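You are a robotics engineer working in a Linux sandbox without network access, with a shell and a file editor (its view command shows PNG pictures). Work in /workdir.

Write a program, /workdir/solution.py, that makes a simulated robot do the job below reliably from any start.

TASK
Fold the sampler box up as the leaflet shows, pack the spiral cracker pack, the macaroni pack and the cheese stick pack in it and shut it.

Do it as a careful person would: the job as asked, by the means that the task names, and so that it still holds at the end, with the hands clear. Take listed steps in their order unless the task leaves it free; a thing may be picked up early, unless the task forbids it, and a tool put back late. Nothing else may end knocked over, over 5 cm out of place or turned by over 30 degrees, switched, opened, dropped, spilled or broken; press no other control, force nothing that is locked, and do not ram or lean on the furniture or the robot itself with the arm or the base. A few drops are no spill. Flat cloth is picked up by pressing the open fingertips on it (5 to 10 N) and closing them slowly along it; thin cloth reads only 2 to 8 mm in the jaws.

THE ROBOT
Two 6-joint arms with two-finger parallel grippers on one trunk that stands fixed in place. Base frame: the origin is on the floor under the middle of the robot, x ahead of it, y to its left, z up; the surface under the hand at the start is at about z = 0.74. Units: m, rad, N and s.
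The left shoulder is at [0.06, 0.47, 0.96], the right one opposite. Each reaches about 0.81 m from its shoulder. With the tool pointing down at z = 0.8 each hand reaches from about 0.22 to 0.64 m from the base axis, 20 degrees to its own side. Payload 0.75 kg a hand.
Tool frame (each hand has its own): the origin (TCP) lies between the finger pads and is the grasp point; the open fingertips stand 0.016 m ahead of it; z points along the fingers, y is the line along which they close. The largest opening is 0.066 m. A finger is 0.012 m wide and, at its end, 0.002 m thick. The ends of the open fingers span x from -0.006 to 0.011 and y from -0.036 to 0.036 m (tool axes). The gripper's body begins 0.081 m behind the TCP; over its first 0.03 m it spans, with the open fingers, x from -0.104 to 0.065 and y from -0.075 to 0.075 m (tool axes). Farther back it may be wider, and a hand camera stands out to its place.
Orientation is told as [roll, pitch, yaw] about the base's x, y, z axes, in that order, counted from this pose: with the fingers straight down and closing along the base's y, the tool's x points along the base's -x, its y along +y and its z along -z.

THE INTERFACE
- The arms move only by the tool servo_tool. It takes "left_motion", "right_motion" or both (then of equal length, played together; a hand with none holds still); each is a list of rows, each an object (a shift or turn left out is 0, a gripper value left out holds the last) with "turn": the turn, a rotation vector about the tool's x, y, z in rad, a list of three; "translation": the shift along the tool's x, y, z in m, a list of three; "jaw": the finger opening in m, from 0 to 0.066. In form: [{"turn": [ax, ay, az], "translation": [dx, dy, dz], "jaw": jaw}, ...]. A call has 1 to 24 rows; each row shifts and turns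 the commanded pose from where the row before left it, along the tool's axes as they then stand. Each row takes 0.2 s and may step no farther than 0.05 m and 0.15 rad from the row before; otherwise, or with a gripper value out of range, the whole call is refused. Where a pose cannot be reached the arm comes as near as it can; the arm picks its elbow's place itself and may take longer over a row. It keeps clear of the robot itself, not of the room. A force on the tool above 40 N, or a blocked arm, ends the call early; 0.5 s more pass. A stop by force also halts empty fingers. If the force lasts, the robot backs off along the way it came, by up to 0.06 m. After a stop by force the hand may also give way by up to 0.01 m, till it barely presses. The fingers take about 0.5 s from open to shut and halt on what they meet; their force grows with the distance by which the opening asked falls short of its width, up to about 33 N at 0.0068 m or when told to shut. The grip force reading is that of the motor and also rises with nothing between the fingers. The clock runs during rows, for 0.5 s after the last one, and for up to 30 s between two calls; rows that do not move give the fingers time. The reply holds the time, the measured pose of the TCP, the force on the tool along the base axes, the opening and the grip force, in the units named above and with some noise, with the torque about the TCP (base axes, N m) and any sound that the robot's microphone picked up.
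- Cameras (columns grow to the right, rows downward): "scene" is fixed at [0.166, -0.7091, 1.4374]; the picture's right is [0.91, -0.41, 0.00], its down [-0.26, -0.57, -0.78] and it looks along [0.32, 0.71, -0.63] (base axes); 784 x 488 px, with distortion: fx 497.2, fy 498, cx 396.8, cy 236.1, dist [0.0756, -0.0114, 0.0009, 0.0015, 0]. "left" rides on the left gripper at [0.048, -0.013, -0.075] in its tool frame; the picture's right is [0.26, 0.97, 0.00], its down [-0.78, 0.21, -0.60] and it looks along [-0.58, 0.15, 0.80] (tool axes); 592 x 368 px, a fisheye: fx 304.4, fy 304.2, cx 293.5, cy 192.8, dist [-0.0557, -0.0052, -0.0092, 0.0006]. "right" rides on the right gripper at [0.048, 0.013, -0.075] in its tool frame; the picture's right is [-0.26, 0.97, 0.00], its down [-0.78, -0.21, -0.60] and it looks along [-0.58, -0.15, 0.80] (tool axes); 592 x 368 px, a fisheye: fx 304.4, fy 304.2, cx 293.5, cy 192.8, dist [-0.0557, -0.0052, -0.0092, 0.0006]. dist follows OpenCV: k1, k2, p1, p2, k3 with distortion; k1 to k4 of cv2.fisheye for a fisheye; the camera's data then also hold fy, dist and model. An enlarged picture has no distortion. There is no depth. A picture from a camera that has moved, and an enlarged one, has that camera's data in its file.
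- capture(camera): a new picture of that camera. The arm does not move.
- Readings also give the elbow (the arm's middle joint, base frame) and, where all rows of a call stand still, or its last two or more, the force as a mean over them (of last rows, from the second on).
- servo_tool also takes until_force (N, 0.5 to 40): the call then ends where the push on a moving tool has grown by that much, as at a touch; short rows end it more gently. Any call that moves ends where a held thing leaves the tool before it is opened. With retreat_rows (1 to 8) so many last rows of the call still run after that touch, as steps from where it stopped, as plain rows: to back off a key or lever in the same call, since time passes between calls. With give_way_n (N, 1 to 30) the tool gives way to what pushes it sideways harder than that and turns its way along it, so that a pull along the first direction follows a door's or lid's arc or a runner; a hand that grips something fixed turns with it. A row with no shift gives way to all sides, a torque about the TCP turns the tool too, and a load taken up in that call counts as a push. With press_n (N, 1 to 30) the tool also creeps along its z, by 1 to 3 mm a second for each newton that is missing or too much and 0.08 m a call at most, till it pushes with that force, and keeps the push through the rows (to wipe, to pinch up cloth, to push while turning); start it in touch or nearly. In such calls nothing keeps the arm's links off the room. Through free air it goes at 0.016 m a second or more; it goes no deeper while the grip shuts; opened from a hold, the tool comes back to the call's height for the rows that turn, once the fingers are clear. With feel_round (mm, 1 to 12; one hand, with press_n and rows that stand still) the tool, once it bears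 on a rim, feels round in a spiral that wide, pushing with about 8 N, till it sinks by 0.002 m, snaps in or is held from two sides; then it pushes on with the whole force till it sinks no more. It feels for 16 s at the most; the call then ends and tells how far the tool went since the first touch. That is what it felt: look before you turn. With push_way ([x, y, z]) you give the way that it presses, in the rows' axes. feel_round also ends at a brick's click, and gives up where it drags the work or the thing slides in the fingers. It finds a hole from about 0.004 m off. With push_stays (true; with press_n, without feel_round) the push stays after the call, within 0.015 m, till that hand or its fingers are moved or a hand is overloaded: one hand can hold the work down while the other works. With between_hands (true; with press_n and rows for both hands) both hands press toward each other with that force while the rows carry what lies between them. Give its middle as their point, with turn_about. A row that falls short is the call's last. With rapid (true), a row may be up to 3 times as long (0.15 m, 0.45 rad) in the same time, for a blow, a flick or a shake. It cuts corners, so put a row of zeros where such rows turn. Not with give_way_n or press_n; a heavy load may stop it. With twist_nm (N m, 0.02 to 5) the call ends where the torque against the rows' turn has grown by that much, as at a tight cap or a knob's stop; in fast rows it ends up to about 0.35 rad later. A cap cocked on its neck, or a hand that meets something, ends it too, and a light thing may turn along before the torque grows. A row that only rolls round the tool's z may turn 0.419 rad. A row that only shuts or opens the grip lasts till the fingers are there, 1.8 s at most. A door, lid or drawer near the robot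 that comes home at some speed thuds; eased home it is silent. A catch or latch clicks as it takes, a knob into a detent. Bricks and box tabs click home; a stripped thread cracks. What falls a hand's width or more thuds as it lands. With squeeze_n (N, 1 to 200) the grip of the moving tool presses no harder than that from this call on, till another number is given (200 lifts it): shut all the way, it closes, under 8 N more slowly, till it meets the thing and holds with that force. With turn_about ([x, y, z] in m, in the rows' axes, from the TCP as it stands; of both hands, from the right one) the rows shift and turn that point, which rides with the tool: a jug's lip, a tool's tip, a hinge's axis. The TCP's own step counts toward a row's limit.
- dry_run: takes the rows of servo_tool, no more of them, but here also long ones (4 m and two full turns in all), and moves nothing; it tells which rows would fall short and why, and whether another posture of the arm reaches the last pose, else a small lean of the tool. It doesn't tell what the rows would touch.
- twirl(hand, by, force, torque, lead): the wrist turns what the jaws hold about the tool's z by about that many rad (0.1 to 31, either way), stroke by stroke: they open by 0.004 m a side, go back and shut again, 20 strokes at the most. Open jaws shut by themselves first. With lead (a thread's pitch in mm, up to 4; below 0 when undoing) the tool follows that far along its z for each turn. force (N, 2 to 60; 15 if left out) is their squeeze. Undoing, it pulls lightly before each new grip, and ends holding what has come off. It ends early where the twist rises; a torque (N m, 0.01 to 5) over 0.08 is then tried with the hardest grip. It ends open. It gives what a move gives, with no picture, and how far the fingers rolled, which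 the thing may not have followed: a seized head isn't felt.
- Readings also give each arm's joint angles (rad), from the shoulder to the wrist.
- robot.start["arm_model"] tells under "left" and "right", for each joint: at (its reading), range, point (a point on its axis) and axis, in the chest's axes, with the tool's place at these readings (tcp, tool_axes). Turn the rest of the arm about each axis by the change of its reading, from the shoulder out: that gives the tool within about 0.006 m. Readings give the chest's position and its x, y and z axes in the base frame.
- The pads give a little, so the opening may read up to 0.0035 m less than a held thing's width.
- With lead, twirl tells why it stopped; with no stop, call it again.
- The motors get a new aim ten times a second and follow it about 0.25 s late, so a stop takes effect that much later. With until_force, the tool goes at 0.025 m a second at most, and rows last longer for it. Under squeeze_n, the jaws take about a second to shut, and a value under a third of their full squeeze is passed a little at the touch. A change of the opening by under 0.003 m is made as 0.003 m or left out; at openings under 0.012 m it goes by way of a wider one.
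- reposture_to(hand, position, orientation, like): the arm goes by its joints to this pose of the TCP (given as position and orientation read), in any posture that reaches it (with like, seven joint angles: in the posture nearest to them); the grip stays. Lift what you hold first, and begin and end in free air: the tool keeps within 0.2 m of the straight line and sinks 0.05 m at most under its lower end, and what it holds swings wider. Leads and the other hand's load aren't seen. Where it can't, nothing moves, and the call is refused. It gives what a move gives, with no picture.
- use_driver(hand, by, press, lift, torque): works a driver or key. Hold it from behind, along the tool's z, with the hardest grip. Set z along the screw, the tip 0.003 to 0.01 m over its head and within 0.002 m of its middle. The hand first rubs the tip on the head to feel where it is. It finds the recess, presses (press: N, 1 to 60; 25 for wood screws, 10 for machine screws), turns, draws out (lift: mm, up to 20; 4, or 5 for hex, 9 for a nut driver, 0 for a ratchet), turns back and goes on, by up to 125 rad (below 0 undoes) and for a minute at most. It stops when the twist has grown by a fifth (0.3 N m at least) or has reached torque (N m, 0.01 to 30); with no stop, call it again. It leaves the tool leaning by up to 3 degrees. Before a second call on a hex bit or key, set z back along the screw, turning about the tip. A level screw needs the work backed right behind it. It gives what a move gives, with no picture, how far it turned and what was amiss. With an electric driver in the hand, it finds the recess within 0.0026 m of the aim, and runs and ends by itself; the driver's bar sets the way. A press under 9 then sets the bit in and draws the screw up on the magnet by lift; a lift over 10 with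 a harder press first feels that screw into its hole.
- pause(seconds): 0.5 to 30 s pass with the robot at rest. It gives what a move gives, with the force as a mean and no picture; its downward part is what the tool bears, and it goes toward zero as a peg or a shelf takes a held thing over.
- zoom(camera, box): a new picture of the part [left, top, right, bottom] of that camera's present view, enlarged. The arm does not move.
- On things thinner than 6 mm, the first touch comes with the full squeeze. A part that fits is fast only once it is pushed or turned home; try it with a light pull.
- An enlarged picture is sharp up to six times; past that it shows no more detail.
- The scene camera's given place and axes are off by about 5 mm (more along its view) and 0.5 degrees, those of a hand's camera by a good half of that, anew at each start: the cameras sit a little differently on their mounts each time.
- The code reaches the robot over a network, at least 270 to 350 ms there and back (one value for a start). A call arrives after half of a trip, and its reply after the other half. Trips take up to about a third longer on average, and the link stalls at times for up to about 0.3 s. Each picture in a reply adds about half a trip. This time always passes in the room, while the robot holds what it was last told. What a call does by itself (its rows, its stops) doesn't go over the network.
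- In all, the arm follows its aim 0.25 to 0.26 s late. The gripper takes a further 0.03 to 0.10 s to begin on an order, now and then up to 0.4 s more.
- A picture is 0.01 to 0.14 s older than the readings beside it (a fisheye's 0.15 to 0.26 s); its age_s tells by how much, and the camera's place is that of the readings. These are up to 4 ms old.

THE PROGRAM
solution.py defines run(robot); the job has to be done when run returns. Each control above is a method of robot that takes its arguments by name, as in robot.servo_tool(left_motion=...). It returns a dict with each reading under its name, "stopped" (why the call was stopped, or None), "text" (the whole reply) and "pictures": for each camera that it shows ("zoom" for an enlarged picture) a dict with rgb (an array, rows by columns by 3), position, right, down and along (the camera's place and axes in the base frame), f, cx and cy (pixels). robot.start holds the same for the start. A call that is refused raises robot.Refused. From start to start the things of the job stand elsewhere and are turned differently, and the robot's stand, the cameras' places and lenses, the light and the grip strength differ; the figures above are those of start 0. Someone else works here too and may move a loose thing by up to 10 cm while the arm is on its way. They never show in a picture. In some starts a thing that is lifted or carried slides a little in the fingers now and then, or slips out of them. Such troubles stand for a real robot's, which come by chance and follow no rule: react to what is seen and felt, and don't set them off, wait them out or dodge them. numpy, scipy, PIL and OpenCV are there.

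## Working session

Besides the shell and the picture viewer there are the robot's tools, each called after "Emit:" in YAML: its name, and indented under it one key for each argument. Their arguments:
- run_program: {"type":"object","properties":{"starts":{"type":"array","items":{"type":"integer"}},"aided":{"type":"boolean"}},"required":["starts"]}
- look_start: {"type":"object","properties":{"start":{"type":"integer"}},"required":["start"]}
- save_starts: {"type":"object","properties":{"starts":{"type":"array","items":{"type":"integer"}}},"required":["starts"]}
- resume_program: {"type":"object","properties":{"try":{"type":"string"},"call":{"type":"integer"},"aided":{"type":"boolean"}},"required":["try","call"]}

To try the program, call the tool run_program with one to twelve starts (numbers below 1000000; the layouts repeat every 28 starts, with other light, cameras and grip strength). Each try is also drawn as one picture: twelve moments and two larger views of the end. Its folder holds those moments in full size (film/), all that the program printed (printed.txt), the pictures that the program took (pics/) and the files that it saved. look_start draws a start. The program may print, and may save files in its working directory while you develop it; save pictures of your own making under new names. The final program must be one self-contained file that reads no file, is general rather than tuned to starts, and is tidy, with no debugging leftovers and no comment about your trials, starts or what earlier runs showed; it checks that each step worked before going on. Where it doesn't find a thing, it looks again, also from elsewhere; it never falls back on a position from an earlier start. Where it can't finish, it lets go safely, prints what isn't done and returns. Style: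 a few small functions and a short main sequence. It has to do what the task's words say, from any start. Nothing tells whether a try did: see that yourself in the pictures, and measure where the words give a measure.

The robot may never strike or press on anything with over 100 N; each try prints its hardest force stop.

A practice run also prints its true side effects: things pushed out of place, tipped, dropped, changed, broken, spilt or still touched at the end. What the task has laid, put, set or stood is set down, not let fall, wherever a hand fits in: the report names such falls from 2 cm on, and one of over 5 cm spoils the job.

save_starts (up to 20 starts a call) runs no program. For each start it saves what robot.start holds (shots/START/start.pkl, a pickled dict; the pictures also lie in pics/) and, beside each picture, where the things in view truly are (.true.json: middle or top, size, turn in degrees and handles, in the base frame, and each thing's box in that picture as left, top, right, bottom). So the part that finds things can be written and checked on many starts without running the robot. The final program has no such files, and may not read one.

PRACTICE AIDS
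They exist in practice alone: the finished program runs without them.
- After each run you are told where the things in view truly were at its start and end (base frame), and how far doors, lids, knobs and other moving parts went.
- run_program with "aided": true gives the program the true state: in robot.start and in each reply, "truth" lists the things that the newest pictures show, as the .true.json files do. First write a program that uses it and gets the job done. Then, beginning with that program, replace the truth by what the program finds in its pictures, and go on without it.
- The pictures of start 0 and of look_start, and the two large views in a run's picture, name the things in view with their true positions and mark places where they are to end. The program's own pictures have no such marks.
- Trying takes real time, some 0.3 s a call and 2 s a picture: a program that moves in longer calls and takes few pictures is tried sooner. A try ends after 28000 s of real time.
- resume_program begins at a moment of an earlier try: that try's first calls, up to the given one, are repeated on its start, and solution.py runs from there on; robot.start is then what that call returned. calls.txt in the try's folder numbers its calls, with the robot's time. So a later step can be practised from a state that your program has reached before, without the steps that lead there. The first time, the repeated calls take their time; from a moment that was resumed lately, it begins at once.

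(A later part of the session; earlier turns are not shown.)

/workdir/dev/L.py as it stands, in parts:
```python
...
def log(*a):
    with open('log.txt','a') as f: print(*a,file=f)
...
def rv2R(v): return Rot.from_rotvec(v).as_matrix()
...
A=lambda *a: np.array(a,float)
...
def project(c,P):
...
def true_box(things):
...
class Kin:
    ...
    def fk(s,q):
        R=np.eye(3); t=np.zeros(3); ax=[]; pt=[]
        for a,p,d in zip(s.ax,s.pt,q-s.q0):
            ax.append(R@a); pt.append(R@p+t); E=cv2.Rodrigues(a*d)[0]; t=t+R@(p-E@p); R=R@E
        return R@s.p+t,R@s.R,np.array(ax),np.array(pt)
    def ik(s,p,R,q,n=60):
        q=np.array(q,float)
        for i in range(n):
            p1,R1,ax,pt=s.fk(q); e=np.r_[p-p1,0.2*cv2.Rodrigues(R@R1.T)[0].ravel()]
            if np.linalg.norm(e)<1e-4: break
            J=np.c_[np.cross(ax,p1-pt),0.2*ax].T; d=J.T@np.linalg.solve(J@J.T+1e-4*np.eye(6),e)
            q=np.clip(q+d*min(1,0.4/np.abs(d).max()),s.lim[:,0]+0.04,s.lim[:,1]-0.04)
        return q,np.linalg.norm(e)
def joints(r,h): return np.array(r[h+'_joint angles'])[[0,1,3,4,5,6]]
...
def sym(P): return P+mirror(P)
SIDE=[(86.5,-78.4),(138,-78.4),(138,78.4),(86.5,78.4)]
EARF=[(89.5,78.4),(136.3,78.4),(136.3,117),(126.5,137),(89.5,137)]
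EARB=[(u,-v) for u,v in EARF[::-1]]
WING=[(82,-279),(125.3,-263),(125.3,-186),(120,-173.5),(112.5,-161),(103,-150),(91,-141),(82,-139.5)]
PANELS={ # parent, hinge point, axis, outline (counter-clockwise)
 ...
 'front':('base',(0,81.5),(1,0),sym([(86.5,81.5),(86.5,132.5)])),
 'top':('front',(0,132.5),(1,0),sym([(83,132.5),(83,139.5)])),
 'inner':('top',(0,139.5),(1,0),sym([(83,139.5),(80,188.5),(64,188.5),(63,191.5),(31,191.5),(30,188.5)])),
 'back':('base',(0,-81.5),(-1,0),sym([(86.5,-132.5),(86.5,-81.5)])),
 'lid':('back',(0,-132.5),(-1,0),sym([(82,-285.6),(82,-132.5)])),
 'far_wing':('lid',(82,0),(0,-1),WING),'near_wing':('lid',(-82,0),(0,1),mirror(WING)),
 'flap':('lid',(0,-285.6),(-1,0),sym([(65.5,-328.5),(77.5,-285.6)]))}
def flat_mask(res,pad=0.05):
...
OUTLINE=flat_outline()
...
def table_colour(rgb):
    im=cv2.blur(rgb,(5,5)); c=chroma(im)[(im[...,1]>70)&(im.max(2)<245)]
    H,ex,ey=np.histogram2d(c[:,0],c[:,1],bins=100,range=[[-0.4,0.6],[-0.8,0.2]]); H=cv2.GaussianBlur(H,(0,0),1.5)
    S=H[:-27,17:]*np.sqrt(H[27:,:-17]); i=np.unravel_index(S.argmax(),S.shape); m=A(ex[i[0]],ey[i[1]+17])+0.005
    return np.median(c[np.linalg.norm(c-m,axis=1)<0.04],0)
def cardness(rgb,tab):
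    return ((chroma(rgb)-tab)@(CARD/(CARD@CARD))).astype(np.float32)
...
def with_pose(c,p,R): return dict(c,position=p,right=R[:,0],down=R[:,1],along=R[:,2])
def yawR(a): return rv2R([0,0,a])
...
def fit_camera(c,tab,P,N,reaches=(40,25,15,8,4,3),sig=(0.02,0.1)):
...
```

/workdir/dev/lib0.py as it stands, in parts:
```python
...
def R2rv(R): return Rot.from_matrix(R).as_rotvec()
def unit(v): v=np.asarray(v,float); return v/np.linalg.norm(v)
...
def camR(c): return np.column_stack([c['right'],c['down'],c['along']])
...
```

```bash
cd /workdir; cat > dev/t3.py <<'E'
import sys,json,time,glob; sys.path.insert(0,'dev')
from L import *
run=sys.argv[1]; out=pickle.load(open(run+'/fits.pkl','rb'))
def cols(d,terms):
    c=d['c']['position']; ax,pt=d['ax'],d['pt']; J=np.c_[np.cross(ax,c-pt),ax].T; C=[];names=[]
    tip=d['p0']; g=A(0,0,-9.81)
    # masses: upper arm, forearm, wrist, hand
    ms=[(0.8,(pt[1]+pt[2])/2,1),(0.6,(pt[2]+pt[4])/2,2),(0.9,pt[4]+(tip-pt[4])*0.4-d['R0'][:,0]*0.01,5)]
    tau=np.array([sum(m*np.cross(p-pt[i],g)@ax[i] for m,p,k in ms if k>=i) for i in range(6)])
    if 'off' in terms: C+=list(J.T); names+=['o%d'%i for i in range(6)]
    if 'cam' in terms:
        for k in range(3): C.append(np.r_[d['R0'][:,k],0,0,0]); names.append('cp%d'%k)
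        for k in range(3): C.append(np.r_[0,0,0,d['R0'][:,k]]); names.append('cr%d'%k)
    if 'base' in terms:
        for k in range(3): C.append(np.r_[np.eye(3)[k],0,0,0]); names.append('bp%d'%k)
        for k in range(2): C.append(np.r_[np.cross(np.eye(3)[k],c-pt[1]),np.eye(3)[k]]); names.append('br%d'%k)
    if 'grav' in terms:
        for i in (1,2,3,4): C.append(J[:,i]*tau[i]); names.append('g%d'%i)
    if 'lash' in terms:
        for i in (3,4,5): C.append(J[:,i]*np.tanh(tau[i]/0.03)); names.append('l%d'%i)
    if 'scale' in terms:
        for i in range(6): C.append(J[:,i]*d['q'][i]); names.append('s%d'%i)
    if 'sin' in terms:
        for i in range(6): C+=[J[:,i]*np.sin(d['q'][i]),J[:,i]*np.cos(d['q'][i])]; names+=['sn%d'%i,'cs%d'%i]
    if 'fric' in terms:
        h=d['h']; W=np.r_[d['r'][h+'_ft_force'],d['r'][h+'_wrist_torque']]; Jt=np.c_[np.cross(ax,tip-pt),ax].T; t=Jt.T@W
        for i in range(6): C.append(J[:,i]*t[i]); names.append('f%d'%i)
    return np.array(C).T,names
for h,D in out.items():
  for d in D: d['h']=h
  for terms in(['off'],['off','cam'],['off','cam','grav'],['off','cam','grav','base'],['off','cam','grav','fric'],['off','cam','grav','lash'],['off','cam','grav','scale'],['off','cam','grav','sin'],['off','cam','grav','base','fric','lash','scale']):
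    Cs=[cols(d,terms)[0] for d in D]; names=cols(D[0],terms)[1]
    Ws=[np.linalg.inv(np.linalg.inv(d['fit']['H'])+np.diag([3e-4]*3+[2e-3]*3)**2) for d in D]
    Hs=[C.T@W@C for C,W in zip(Cs,Ws)]; gs=[C.T@W@d['fit']['x'] for C,W,d in zip(Cs,Ws,D)]
    H=sum(Hs)+np.eye(len(names))/0.05**2; x=np.linalg.solve(H,sum(gs)); E=[]
    for i,d in enumerate(D):
        xi=np.linalg.solve(H-Hs[i],sum(gs)-gs[i]); e=d['fit']['x']-Cs[i]@xi
        E.append(np.r_[1e3*(e[:3]+np.cross(e[3:],d['p0']+d['R0'][:,2]*0.016-d['c']['position'])),np.degrees(e[3:])])
    print(h,terms,np.round(np.sqrt(np.mean(np.square(E),0)),2))
    if terms in(['off','cam','grav'],) or len(terms)>5: print('    ',' '.join(f'{n}={v*1e3:.1f}' for n,v in zip(names,x)))
E
python3 dev/t3.py runs/007_start23
```

```text
left ['off'] [2.15 2.56 1.73 0.43 0.63 0.3 ]
left ['off', 'cam'] [2.15 2.21 1.75 0.44 0.62 0.29]
left ['off', 'cam', 'grav'] [2.13 2.13 1.58 0.45 0.61 0.28]
     o0=1.0 o1=-24.4 o2=12.2 o3=15.4 o4=-27.8 o5=-9.7 cp0=-1.3 cp1=-0.6 cp2=2.3 cr0=-1.2 cr1=-3.4 cr2=12.7 g1=1.2 g2=2.8 g3=9.3 g4=4.8
left ['off', 'cam', 'grav', 'base'] [2.3  1.88 1.59 0.46 0.64 0.26]
left ['off', 'cam', 'grav', 'fric'] [2.09 2.13 1.61 0.45 0.61 0.29]
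left ['off', 'cam', 'grav', 'lash'] [2.03 2.15 1.58 0.44 0.63 0.28]
left ['off', 'cam', 'grav', 'scale'] [2.16 2.16 1.72 0.44 0.61 0.28]
left ['off', 'cam', 'grav', 'sin'] [2.24 2.1  1.72 0.45 0.61 0.28]
left ['off', 'cam', 'grav', 'base', 'fric', 'lash', 'scale'] [2.16 1.87 1.7  0.44 0.67 0.31]
     o0=-8.2 o1=24.8 o2=-42.7 o3=17.3 o4=-21.0 o5=-17.9 cp0=-2.0 cp1=-0.9 cp2=4.2 cr0=-2.4 cr1=0.1 cr2=11.1 bp0=-8.6 bp1=1.8 bp2=4.8 br0=-1.4 br1=-8.1 g1=-2.7 g2=9.0 g3=0.5 g4=3.3 l3=1.4 l4=-1.2 l5=0.3 s0=0.6 s1=11.2 s2=6.0 s3=-0.5 s4=-4.3 s5=-0.7 f0=-0.9 f1=-1.0 f2=-0.1 f3=5.0 f4=1.2 f5=5.3
right ['off'] [1.8  1.27 0.69 0.45 0.33 0.27]
right ['off', 'cam'] [1.69 0.92 0.67 0.32 0.33 0.2 ]
right ['off', 'cam', 'grav'] [1.7  0.95 0.7  0.3  0.32 0.2 ]
     o0=-46.8 o1=-4.3 o2=-8.1 o3=115.1 o4=20.3 o5=-50.1 cp0=-1.2 cp1=-1.0 cp2=-0.8 cr0=0.4 cr1=7.5 cr2=-13.9 g1=-0.1 g2=3.3 g3=-0.5 g4=-2.4
right ['off', 'cam', 'grav', 'base'] [1.36 0.72 0.69 0.15 0.34 0.11]
right ['off', 'cam', 'grav', 'fric'] [1.75 1.   0.69 0.3  0.31 0.22]
right ['off', 'cam', 'grav', 'lash'] [1.74 0.94 0.67 0.31 0.33 0.21]
right ['off', 'cam', 'grav', 'scale'] [1.41 1.21 0.65 0.3  0.32 0.2 ]
right ['off', 'cam', 'grav', 'sin'] [1.54 1.26 0.73 0.31 0.31 0.2 ]
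right ['off', 'cam', 'grav', 'base', 'fric', 'lash', 'scale'] [1.4  0.81 0.64 0.16 0.34 0.12]
     o0=-37.5 o1=16.9 o2=2.6 o3=116.0 o4=22.9 o5=-41.7 cp0=-1.7 cp1=0.1 cp2=-0.2 cr0=-0.3 cr1=6.8 cr2=-9.1 bp0=4.8 bp1=-5.9 bp2=-1.2 br0=15.0 br1=-15.0 g1=-0.1 g2=-0.4 g3=-4.6 g4=6.4 l3=1.1 l4=-1.4 l5=1.2 s0=4.3 s1=-0.4 s2=-1.9 s3=-3.1 s4=-3.0 s5=-0.1 f0=-0.6 f1=0.1 f2=-0.2 f3=1.3 f4=0.4 f5=-8.8
```

```bash
cd /workdir; cat > dev/t4.py <<'E'
import sys,json,time,glob; sys.path.insert(0,'dev')
from L import *
import matplotlib; matplotlib.use('Agg'); import matplotlib.pyplot as plt
run=sys.argv[1]; out=pickle.load(open(run+'/fits.pkl','rb'))
st=pickle.load(open(run+'/start.pkl','rb')); o,a=true_box(st['truth']); R=yawR(a)
P,N=OUTLINE[0]@R.T+o,OUTLINE[1]@R.T
acc=[[] for _ in P]
for h,D in out.items():
    for d in D:
        f=d['fit']; idx=np.nonzero(f['ok'])[0]; c=f['cam']
        sc=((project(c,P[idx]+N[idx]*1e-3)-project(c,P[idx]))*f['nn']).sum(1)
        for i,r,s in zip(idx,f['r'],sc):
            if abs(r)<3: acc[i].append(-r/s)
m=np.array([np.median(x) if len(x)>2 else np.nan for x in acc])
plt.figure(figsize=(14,7.5)); plt.scatter(OUTLINE[0][:,1]*1e3,OUTLINE[0][:,0]*1e3,c=m,cmap='bwr',vmin=-1,vmax=1,edgecolors='k')
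for i in range(0,len(m),2): plt.text(*(OUTLINE[0][i,1::-1]*1e3+OUTLINE[1][i,1::-1]*8),'%.1f'%m[i],fontsize=7,ha='center')
plt.axis('equal'); plt.tight_layout(); plt.savefig('pics/t.png',dpi=90)
E
python3 dev/t4.py runs/007_start23
```

```text
Traceback (most recent call last):
  File "/workdir/dev/t4.py", line 3, in <module>
    import matplotlib; matplotlib.use('Agg'); import matplotlib.pyplot as plt
    ^^^^^^^^^^^^^^^^^
ModuleNotFoundError: No module named 'matplotlib'
```

```bash
cd /workdir; python3 - <<'E'
s=open('dev/t4.py').read()
s=s.replace("import matplotlib; matplotlib.use('Agg'); import matplotlib.pyplot as plt\n","")
s=s[:s.index('plt.figure')]+'''
O=OUTLINE; key=lambda i:(tuple(np.round(O[1][i,:2],3)),round(float(O[0][i,:2]@O[1][i,:2]),4),int(np.sign(O[0][i,1]+0.14)))
G={}
for i in range(len(m)): G.setdefault(key(i),[]).append(i)
for k,I in G.items(): print(np.round(O[0][I[0],:2]*1e3),np.round(O[0][I[-1],:2]*1e3),np.round(m[I][::max(1,len(I)//5)],1))
'''
open('dev/t4.py','w').write(s)
E
python3 dev/t4.py runs/007_start23
sed -i "s/^    print(h,terms,np.round(np.sqrt.*/&\n    if terms==['off','cam','grav','base']: print(np.round(np.c_[E,[d['fit']['n'] for d in D]][np.abs(np.array(E)[:,:3]).max(1)>1.5],1))/" dev/t3.py; python3 dev/t3.py runs/007_start23 | grep -A14 "'grav', 'base'\]" | grep '^ *\['
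```

```text
[138. -74.] [138.  71.] [-0.1  0.   0.  -0.   0. ]
[-138.   74.] [-138.  -71.] [-0.1  0.1  0.1  0.  -0.4]
[136.  82.] [136. -83.] [-0.2 -0.3 -0.2 -0.2 -0.1 -0.2 -0.3]
[135. 121.] [128. 134.] [-0.   0.1  0.  -0.1]
[122. 137.] [-118.  137.] [1.1 1.1 1.1 0.9 0.8 1. ]
[-128.  133.] [-135.  120.] [-0.1 -0.1  0.1 -0. ]
[-136.  113.] [-136. -112.] [-0.1 -0.  -0.1 -0.2  3.3  2.4  0.3]
[  98. -137.] [ -98. -137.] [0.  0.1 0.  0.  0.  0. ]
[ 128. -133.] [ 135. -120.] [-0.3 -0.2 -0.2 -0.2]
[-135. -121.] [-128. -134.] [ 1.4  2.8 -0.9 -0.6]
[ 83. 143.] [ 80. 183.] [0.2 0.3 0.3 0.4 0.4 0.4 0.4 0.4 0.4]
[ 76. 188.] [-73. 188.] [ 0.1 -0.1 -0.2 -0.3 -0.2]
[ 59. 192.] [-55. 192.] [ 0.1  0.1  0.  -0.2 -0.3]
[-80. 185.] [-83. 145.] [0.3 0.5 0.5 0.5 0.3 0.5 0.5 0.9 0.9]
[  82. -282.] [  82. -282.] [0.7]
[ -82. -282.] [ -82. -282.] [0.6]
[ -78. -286.] [ -78. -286.] [0.5]
[  86. -278.] [ 119. -265.] [ 0.4  0.3  0.2  0.2  0.1  0.  -0.1 -0.2]
[ 125. -259.] [ 125. -189.] [0.  0.1 0.1 0.1 0.1]
[ 124. -182.] [ 122. -178.] [-0.4 -0.7]
[ 118. -170.] [ 115. -166.] [-0.8 -0.7]
[ 110. -158.] [ 107. -154.] [-0.4 -0.1]
[ 100. -148.] [  96. -145.] [0.3 0.4]
[  87. -140.] [  87. -140.] [0.1]
[ -86. -140.] [ -86. -140.] [0.3]
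[ -98. -146.] [ -98. -146.] [0.6]
[-106. -153.] [-109. -157.] [0.1 0.1]
[-115. -164.] [-117. -169.] [-0.5 -0.4]
[-122. -177.] [-124. -182.] [-0.8 -1. ]
[-125. -190.] [-125. -260.] [nan 2.9 1.7 1.6 0.4]
[-122. -264.] [ -89. -277.] [ 0.9  nan -0.4 -0.2 -0.3 -0.  -0.1 -0.1]
[  67. -325.] [  76. -291.] [0.  0.1 0.1 0.2 0.1 0.1 0.  0. ]
[ -76. -289.] [ -67. -323.] [-0.4 -0.3 -0.2 -0.1 -0.1 -0.  -0.  -0.1]
[ -62. -328.] [  59. -328.] [-0.2  0.  -0.   0.   0.1]
[[  0.4   0.2   1.5  -0.2   0.3  -0.2 111. ]
 [  2.9   1.9  -2.3  -0.7   0.5  -0.6  76. ]
 [  1.4  -6.    1.9   0.7   0.5  -0.2  94. ]
 [ -4.8  -1.6   4.5   0.3  -1.5  -0.2  99. ]
 [  2.5   3.4  -0.4  -1.    0.7   0.3  79. ]
 [  1.5  -0.7   0.1  -0.1   0.4  -0.3  83. ]
 [  1.5  -0.8   1.1   0.5   0.6  -0.1  44. ]
 [ -1.7  -4.2   0.    0.8  -0.3   0.3  49. ]
 [  1.2  -2.5   0.7   0.3   0.3   0.2 126. ]
 [  1.1   1.   -2.4  -0.3  -0.1  -0.4  76. ]
 [  6.7  -1.6  -1.4   1.1   2.2  -0.1  79. ]
 [  1.6   2.9   0.5  -0.5   0.4   0.3  85. ]
 [  5.1   1.2  -4.1  -0.9   0.4  -0.7 119. ]
 [  3.6  -0.4   2.8   0.2   1.3  -0.   40. ]]
[[  2.9  -1.   -0.1   0.3   0.8  -0.   62. ]
 [ -2.1   0.2  -0.9   0.   -0.3   0.2 125. ]
 [ -4.8   0.5   1.7  -0.   -1.4   0.1  76. ]
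 [ -1.4  -2.2   0.    0.2  -0.1   0.2  77. ]]
```

```bash
cd /workdir; python3 - <<'E'
s=open('dev/lib1.py').read()
s=s.replace("EARF=[(89.5,78.4),(136.3,78.4),(136.3,117),(126.5,137),(89.5,137)]\nEARB=[(u,-v) for u,v in EARF[::-1]]",
"EARF=[(89.5,78.4),(136.1,78.4),(136.1,117.3),(126,138),(89.5,138)]\nEARB=[(89.5,-137),(126,-137),(136.1,-117),(136.1,-78.4),(89.5,-78.4)]")
s=s.replace("WING=[(82,-279),(125.3,-263),(125.3,-186),(120,-173.5),(112.5,-161),(103,-150),(91,-141),(82,-139.5)]","WING=[(82.6,-279.3),(125.3,-262.8),(125.3,-186.3),(119,-173.3),(112,-161.2),(103,-149.8),(91,-140.6),(82.6,-139.5)]")
s=s.replace("sym([(83,139.5),(80,188.5),(64,188.5),(63,191.5),(31,191.5),(30,188.5)])","sym([(83.3,139.5),(80.4,188.4),(64,188.4),(63,191.4),(31,191.4),(30,188.4)])").replace("sym([(83,132.5),(83,139.5)])","sym([(83.3,132.5),(83.3,139.5)])").replace("sym([(82,-285.6),(82,-132.5)])","sym([(82.6,-286),(82.6,-132.5)])").replace("(77.5,-285.6)","(77.4,-286)")
open('dev/lib1.py','w').write(s)
E
cat dev/lib0.py dev/lib1.py > dev/L.py
cat > dev/t5.py <<'E'
import sys,json,time,glob; sys.path.insert(0,'dev')
from L import *
run=sys.argv[1]; out=pickle.load(open(run+'/fits.pkl','rb'))
st=pickle.load(open(run+'/start.pkl','rb')); o,a=true_box(st['truth']); R=yawR(a)
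P,N=OUTLINE[0]@R.T+o,OUTLINE[1]@R.T
keep=OUTLINE[0][:,0]>-0.11; P,N=P[keep],N[keep]
E3=lambda v:cv2.Rodrigues(np.asarray(v,float))[0]
def corr(K,x,d):
    R=np.eye(3);t=np.zeros(3); L=np.eye(3); ax,pt=d['ax'],d['pt']; g=A(0,0,-9.81); tip=d['p0']
    ms=[(0.8,(pt[1]+pt[2])/2,1),(0.6,(pt[2]+pt[4])/2,2),(0.9,pt[4]+(tip-pt[4])*0.4-d['R0'][:,0]*0.01,5)]
    if 'tau' not in d:
        d['tau']=np.array([sum(m*np.cross(p-pt[i],g)@ax[i] for m,p,k in ms if k>=i) for i in range(6)]); d['L']=[]
        for i in range(6):
            n1=unit(np.cross(K.ax[i],K.ax[i+1 if i in(0,2,3,4) else 0 if i==1 else 4])); d['L'].append(L@np.column_stack([K.ax[i],n1,np.cross(K.ax[i],n1)])); L=L@E3(K.ax[i]*(d['q'][i]-K.q0[i]))
    for i in range(6):
        w=d['L'][i]@(x[6*i:6*i+3]+[x[42+i]*d['tau'][i],0,0]); E=E3(w); t=t+R@(pt[i]-E@pt[i]+d['L'][i]@x[6*i+3:6*i+6]); R=R@E
    c=d['c']; return with_pose(c,R@(c['position']+d['R0']@x[36:39])+t,R@E3(d['R0']@x[39:42])@camR(c)),R@(tip+d['R0'][:,2]*0.016)+t
for h,D in out.items():
  K=Kin(st['arm_model'][h],np.array(st['chest position']))
  for d in D:
    c=d['c']; tab=table_colour(c['rgb']); d['G']=cv2.GaussianBlur(c['rgb'][...,1].astype(np.float32),(0,0),0.7); d['F']=cv2.GaussianBlur(cardness(c['rgb'],tab)*c['rgb'][...,1],(0,0),0.7)
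    d['fit']=fit_camera(c,tab,P,N)
  D=[d for d in D if d['fit']]
  for name,(s0,s1,s2,s3,s4) in dict(off=(1e-6,1e-6,1e-6,1e-6,1e-6),base=(0.015,0.005,1e-6,1e-6,1e-6),grav=(0.015,0.005,1e-6,1e-6,0.01),full=(0.015,0.005,0.01,0.002,0.01)).items():
    sig=np.r_[[0.06,s0,s0,s1,s1,s1],np.tile([0.06,s2,s2,s3,s3,s3],5),[0.003]*3,[0.006]*3,[s4]*6]; x=np.zeros(48)
    def err(x,d):
        c=corr(K,x,d)[0]; f=d['fit']['cam']; return np.r_[c['position']-f['position'],R2rv(camR(c)@camR(f).T)]
    for it in range(5):
        Hs=[];gs=[];Js=[];es=[]
        for d in D:
            e=err(x,d); J=np.column_stack([(err(x+v*1e-6,d)-e)/1e-6 if s>1e-5 else np.zeros(6) for v,s in zip(np.eye(48),sig)])
            W=np.linalg.inv(np.linalg.inv(d['fit']['H'])+np.diag([2e-4]*3+[1e-3]*3)**2); W=W/(1+e@W@e/12) if it else W
            Hs.append(J.T@W@J); gs.append(J.T@W@e); Js.append(J); es.append(e)
        H=sum(Hs)+np.diag(sig**-2); x=x-np.linalg.solve(H,sum(gs)+x/sig**2)
    # residual: image error of the model pose, and tip error of a free fit
    pe=[np.median(np.abs(((project(corr(K,x,d)[0],d['fit']['Q'])-d['fit']['q'])*d['fit']['nn']).sum(1))) for d in D]
    E=np.array([np.r_[1e3*(e[:3]+np.cross(e[3:],d['p0']+d['R0'][:,2]*0.016-d['c']['position'])),np.degrees(e[3:])] for e,d in zip(es,D)])
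    print(h,name,'px',np.round(np.percentile(pe,[50,90,100]),2),'tip med',np.round(np.median(np.abs(E),0),2))
    if name in('grav','full'): print(np.round(x.reshape(-1,6)*1e3,1)[[0,1,2,3,4,5,6,7] if name=='full' else [0,6,7]])
E
python3 dev/t5.py runs/007_start23
```

```text
left off px [0.53 1.25 1.7 ] tip med [1.14 0.65 0.52 0.16 0.33 0.13]
left base px [0.18 0.29 0.5 ] tip med [0.67 0.3  0.63 0.11 0.13 0.08]
left grav px [0.19 0.33 0.48] tip med [0.69 0.3  0.68 0.13 0.14 0.09]
[[-4.9  2.   4.3 -0.4 -5.6  1.7]
 [-2.2 -0.9  1.  -1.7  0.   0.5]
 [ 0.  -0.7  1.5  0.1 -0.5 -1.2]]
left full px [0.2  0.32 0.34] tip med [0.71 0.27 0.55 0.1  0.15 0.1 ]
[[ -6.3   2.7   2.7   0.7  -5.9   1.7]
 [ -4.    1.2   0.2  -0.2   0.1  -0.1]
 [ -2.    1.7   1.3  -0.2  -0.2  -0.1]
 [ 14.1   2.9  -2.4  -0.5  -0.5   0.2]
 [-22.3  -0.3  -2.8  -0.2   0.5   0. ]
 [-28.9   2.3  -0.3  -0.5  -0.4   0.2]
 [ -2.3  -0.9   1.   -1.7   0.3   0.5]
 [  0.    0.1   1.1  -0.4  -0.    0.2]]
right off px [0.5  1.02 1.54] tip med [0.65 0.47 0.4  0.16 0.2  0.13]
right base px [0.22 0.38 0.77] tip med [0.45 0.21 0.3  0.09 0.09 0.06]
right grav px [0.21 0.34 0.75] tip med [0.47 0.26 0.32 0.07 0.09 0.04]
[[-36.3   1.7  11.9  -0.9   1.1   5.9]
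 [ -1.3   0.2   0.1  -0.5   5.4  -0.6]
 [  0.    0.3   0.2   2.9   2.1   1. ]]
right full px [0.21 0.28 0.58] tip med [0.43 0.24 0.23 0.07 0.09 0.03]
[[-36.2   4.1  11.6  -0.9   0.3   7. ]
 [  0.5   2.2   1.    0.4   1.6   0.1]
 [  8.9  -1.1  -0.4   0.4   0.5   0.8]
 [108.3   0.7   1.6  -0.6  -0.4  -0.4]
 [ 22.3  -3.   -0.4  -0.    0.7   0.8]
 [-50.1   2.    0.2   0.1  -0.3   0. ]
 [ -1.3   0.2   0.3  -0.4   5.4  -0.6]
 [  0.    0.7  -1.6   2.6   3.4   0.7]]
```

```bash
cd /workdir
cat > dev/t6.py <<'E'
import sys,json,time,glob,re; sys.path.insert(0,'dev')
from L import *
run='runs/007_start23'; st=pickle.load(open(run+'/start.pkl','rb'))
L=[l for l in open(run+'/log.txt') if ' m t=' in l]
arr=lambda s:np.array(s.split(),float)
for h in('left','right'):
    K=Kin(st['arm_model'][h],np.array(st['chest position'])); prev=None
    for i,l in enumerate([l for l in L if f' {h[0]} p=' in l]):
        r=pickle.load(open(run+f'/c_{h}_{i:02d}.pkl','rb'))['r']; v=[arr(x) for x in re.findall(r'\[(.*?)\]',l)]
        q=joints(r,h); p,R,_,_=K.fk(q); c=p+v[1]/1e3; C=rv2R(np.radians(v[2]))@R; qc,_=K.ik(c,C,q)
        if prev is not None and i<15:
            qb,_=K.ik(c+0.15*(prev[0]-c),rv2R(0.15*R2rv(prev[1]@C.T))@C,qc)
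            print(h[0],np.round((qc-qb)*1e3).astype(int),np.round((qc-q)*1e3).astype(int),np.round(q[1:3],1))
        prev=(c,C)
E
python3 dev/t6.py
```

```text
l [ -23   32  -20  128  -25 -139] [ -3  -2   8  19 -12 -15] [0.8 1.2]
l [ 20 -20  53 -79  59  20] [ 12 -16   8   8   1   8] [0.6 1.5]
l [-16  34 -68  60 -21 -92] [-6  6 -8 12 -2 -8] [0.7 1.2]
l [ -92  -62  137  308   36 -362] [-7 -2  6  3  4 -4] [0.  2.4]
l [  30   40  -62 -100   28  -54] [ 6  6 -3  6  1 -4] [0.3 2.1]
l [  48  106 -197  -74  156  146] [  3   4 -11  10   2   4] [0.7 1.3]
l [-118    1    0  108   61   16] [  1 -17  11   1  -5   3] [0.5 1.6]
l [  82   27   10  190  -76 -108] [ 12  13   5  36   0 -18] [0.5 2. ]
l [ -16    4  -40 -101   87   35] [ -5 -12  -9   7   6  -2] [0.4 1.7]
l [  22   75 -106  -28  108 -270] [ 6 10 -6  9  0 -7] [0.7 1.5]
l [  1 -37  70 -92 -86 165] [ -3 -12  11   9  -4   0] [0.4 2.1]
l [  30   95 -206   26  134  113] [-1  3 -4 21 -4 -5] [0.7 1.1]
l [  40   -7   22 -202  -27  371] [  2 -22   2  31  -4 -15] [0.5 1.6]
l [-11  27 -23  52  21 -43] [ -3   2  -9  19   0 -10] [0.7 1.4]
r [  18  -31   44 -118  -18 -142] [  2 -18  12  -4  -4 -10] [0.7 1.2]
r [ 16  -3  22   1 -43  31] [  1 -20  14  -3  -6  10] [0.6 1.4]
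r [   1   87 -148   14   32  204] [ -1  -8  21   0 -18  -4] [1.1 0.6]
r [ 26   2   6 -59 -38   8] [ -2 -30  21   1  -9  -3] [1.1 0.7]
r [  -5  -77  203 -221  -92 -128] [ -5 -10   7  -7   3  -6] [0.5 1.9]
r [  -5  -41  115  502  -22 -137] [ -8  -6   7 -10   0  -4] [0.2 2.3]
r [  64    6  -20 -187  -17 -177] [  1  12 -13  -6   3  -6] [0.3 1.7]
r [  67   85 -155 -105  142  458] [-1  7 -6  8 -5 -4] [0.5 1.4]
r [  -5   92 -168    6  156 -291] [ -5   0   8   3 -15  -8] [0.8 0.9]
r [ -16    6   20   35   -1 -132] [ -3 -10  17   5  -9  -5] [0.8 1.2]
r [ 28  44 -93 -68 -49 481] [  1  -5  20  15 -18 -11] [1.2 0.6]
r [  11  -72  116  -69  -52 -177] [  1 -17   9   4  -4  -6] [0.7 1.4]
r [-46 -18  54 115   7  53] [ -5 -14  14  11  -2  -2] [0.5 1.7]
r [-6 20 -5 19 14 83] [-9  6 -3 -1 -4  2] [0.7 1.6]
```

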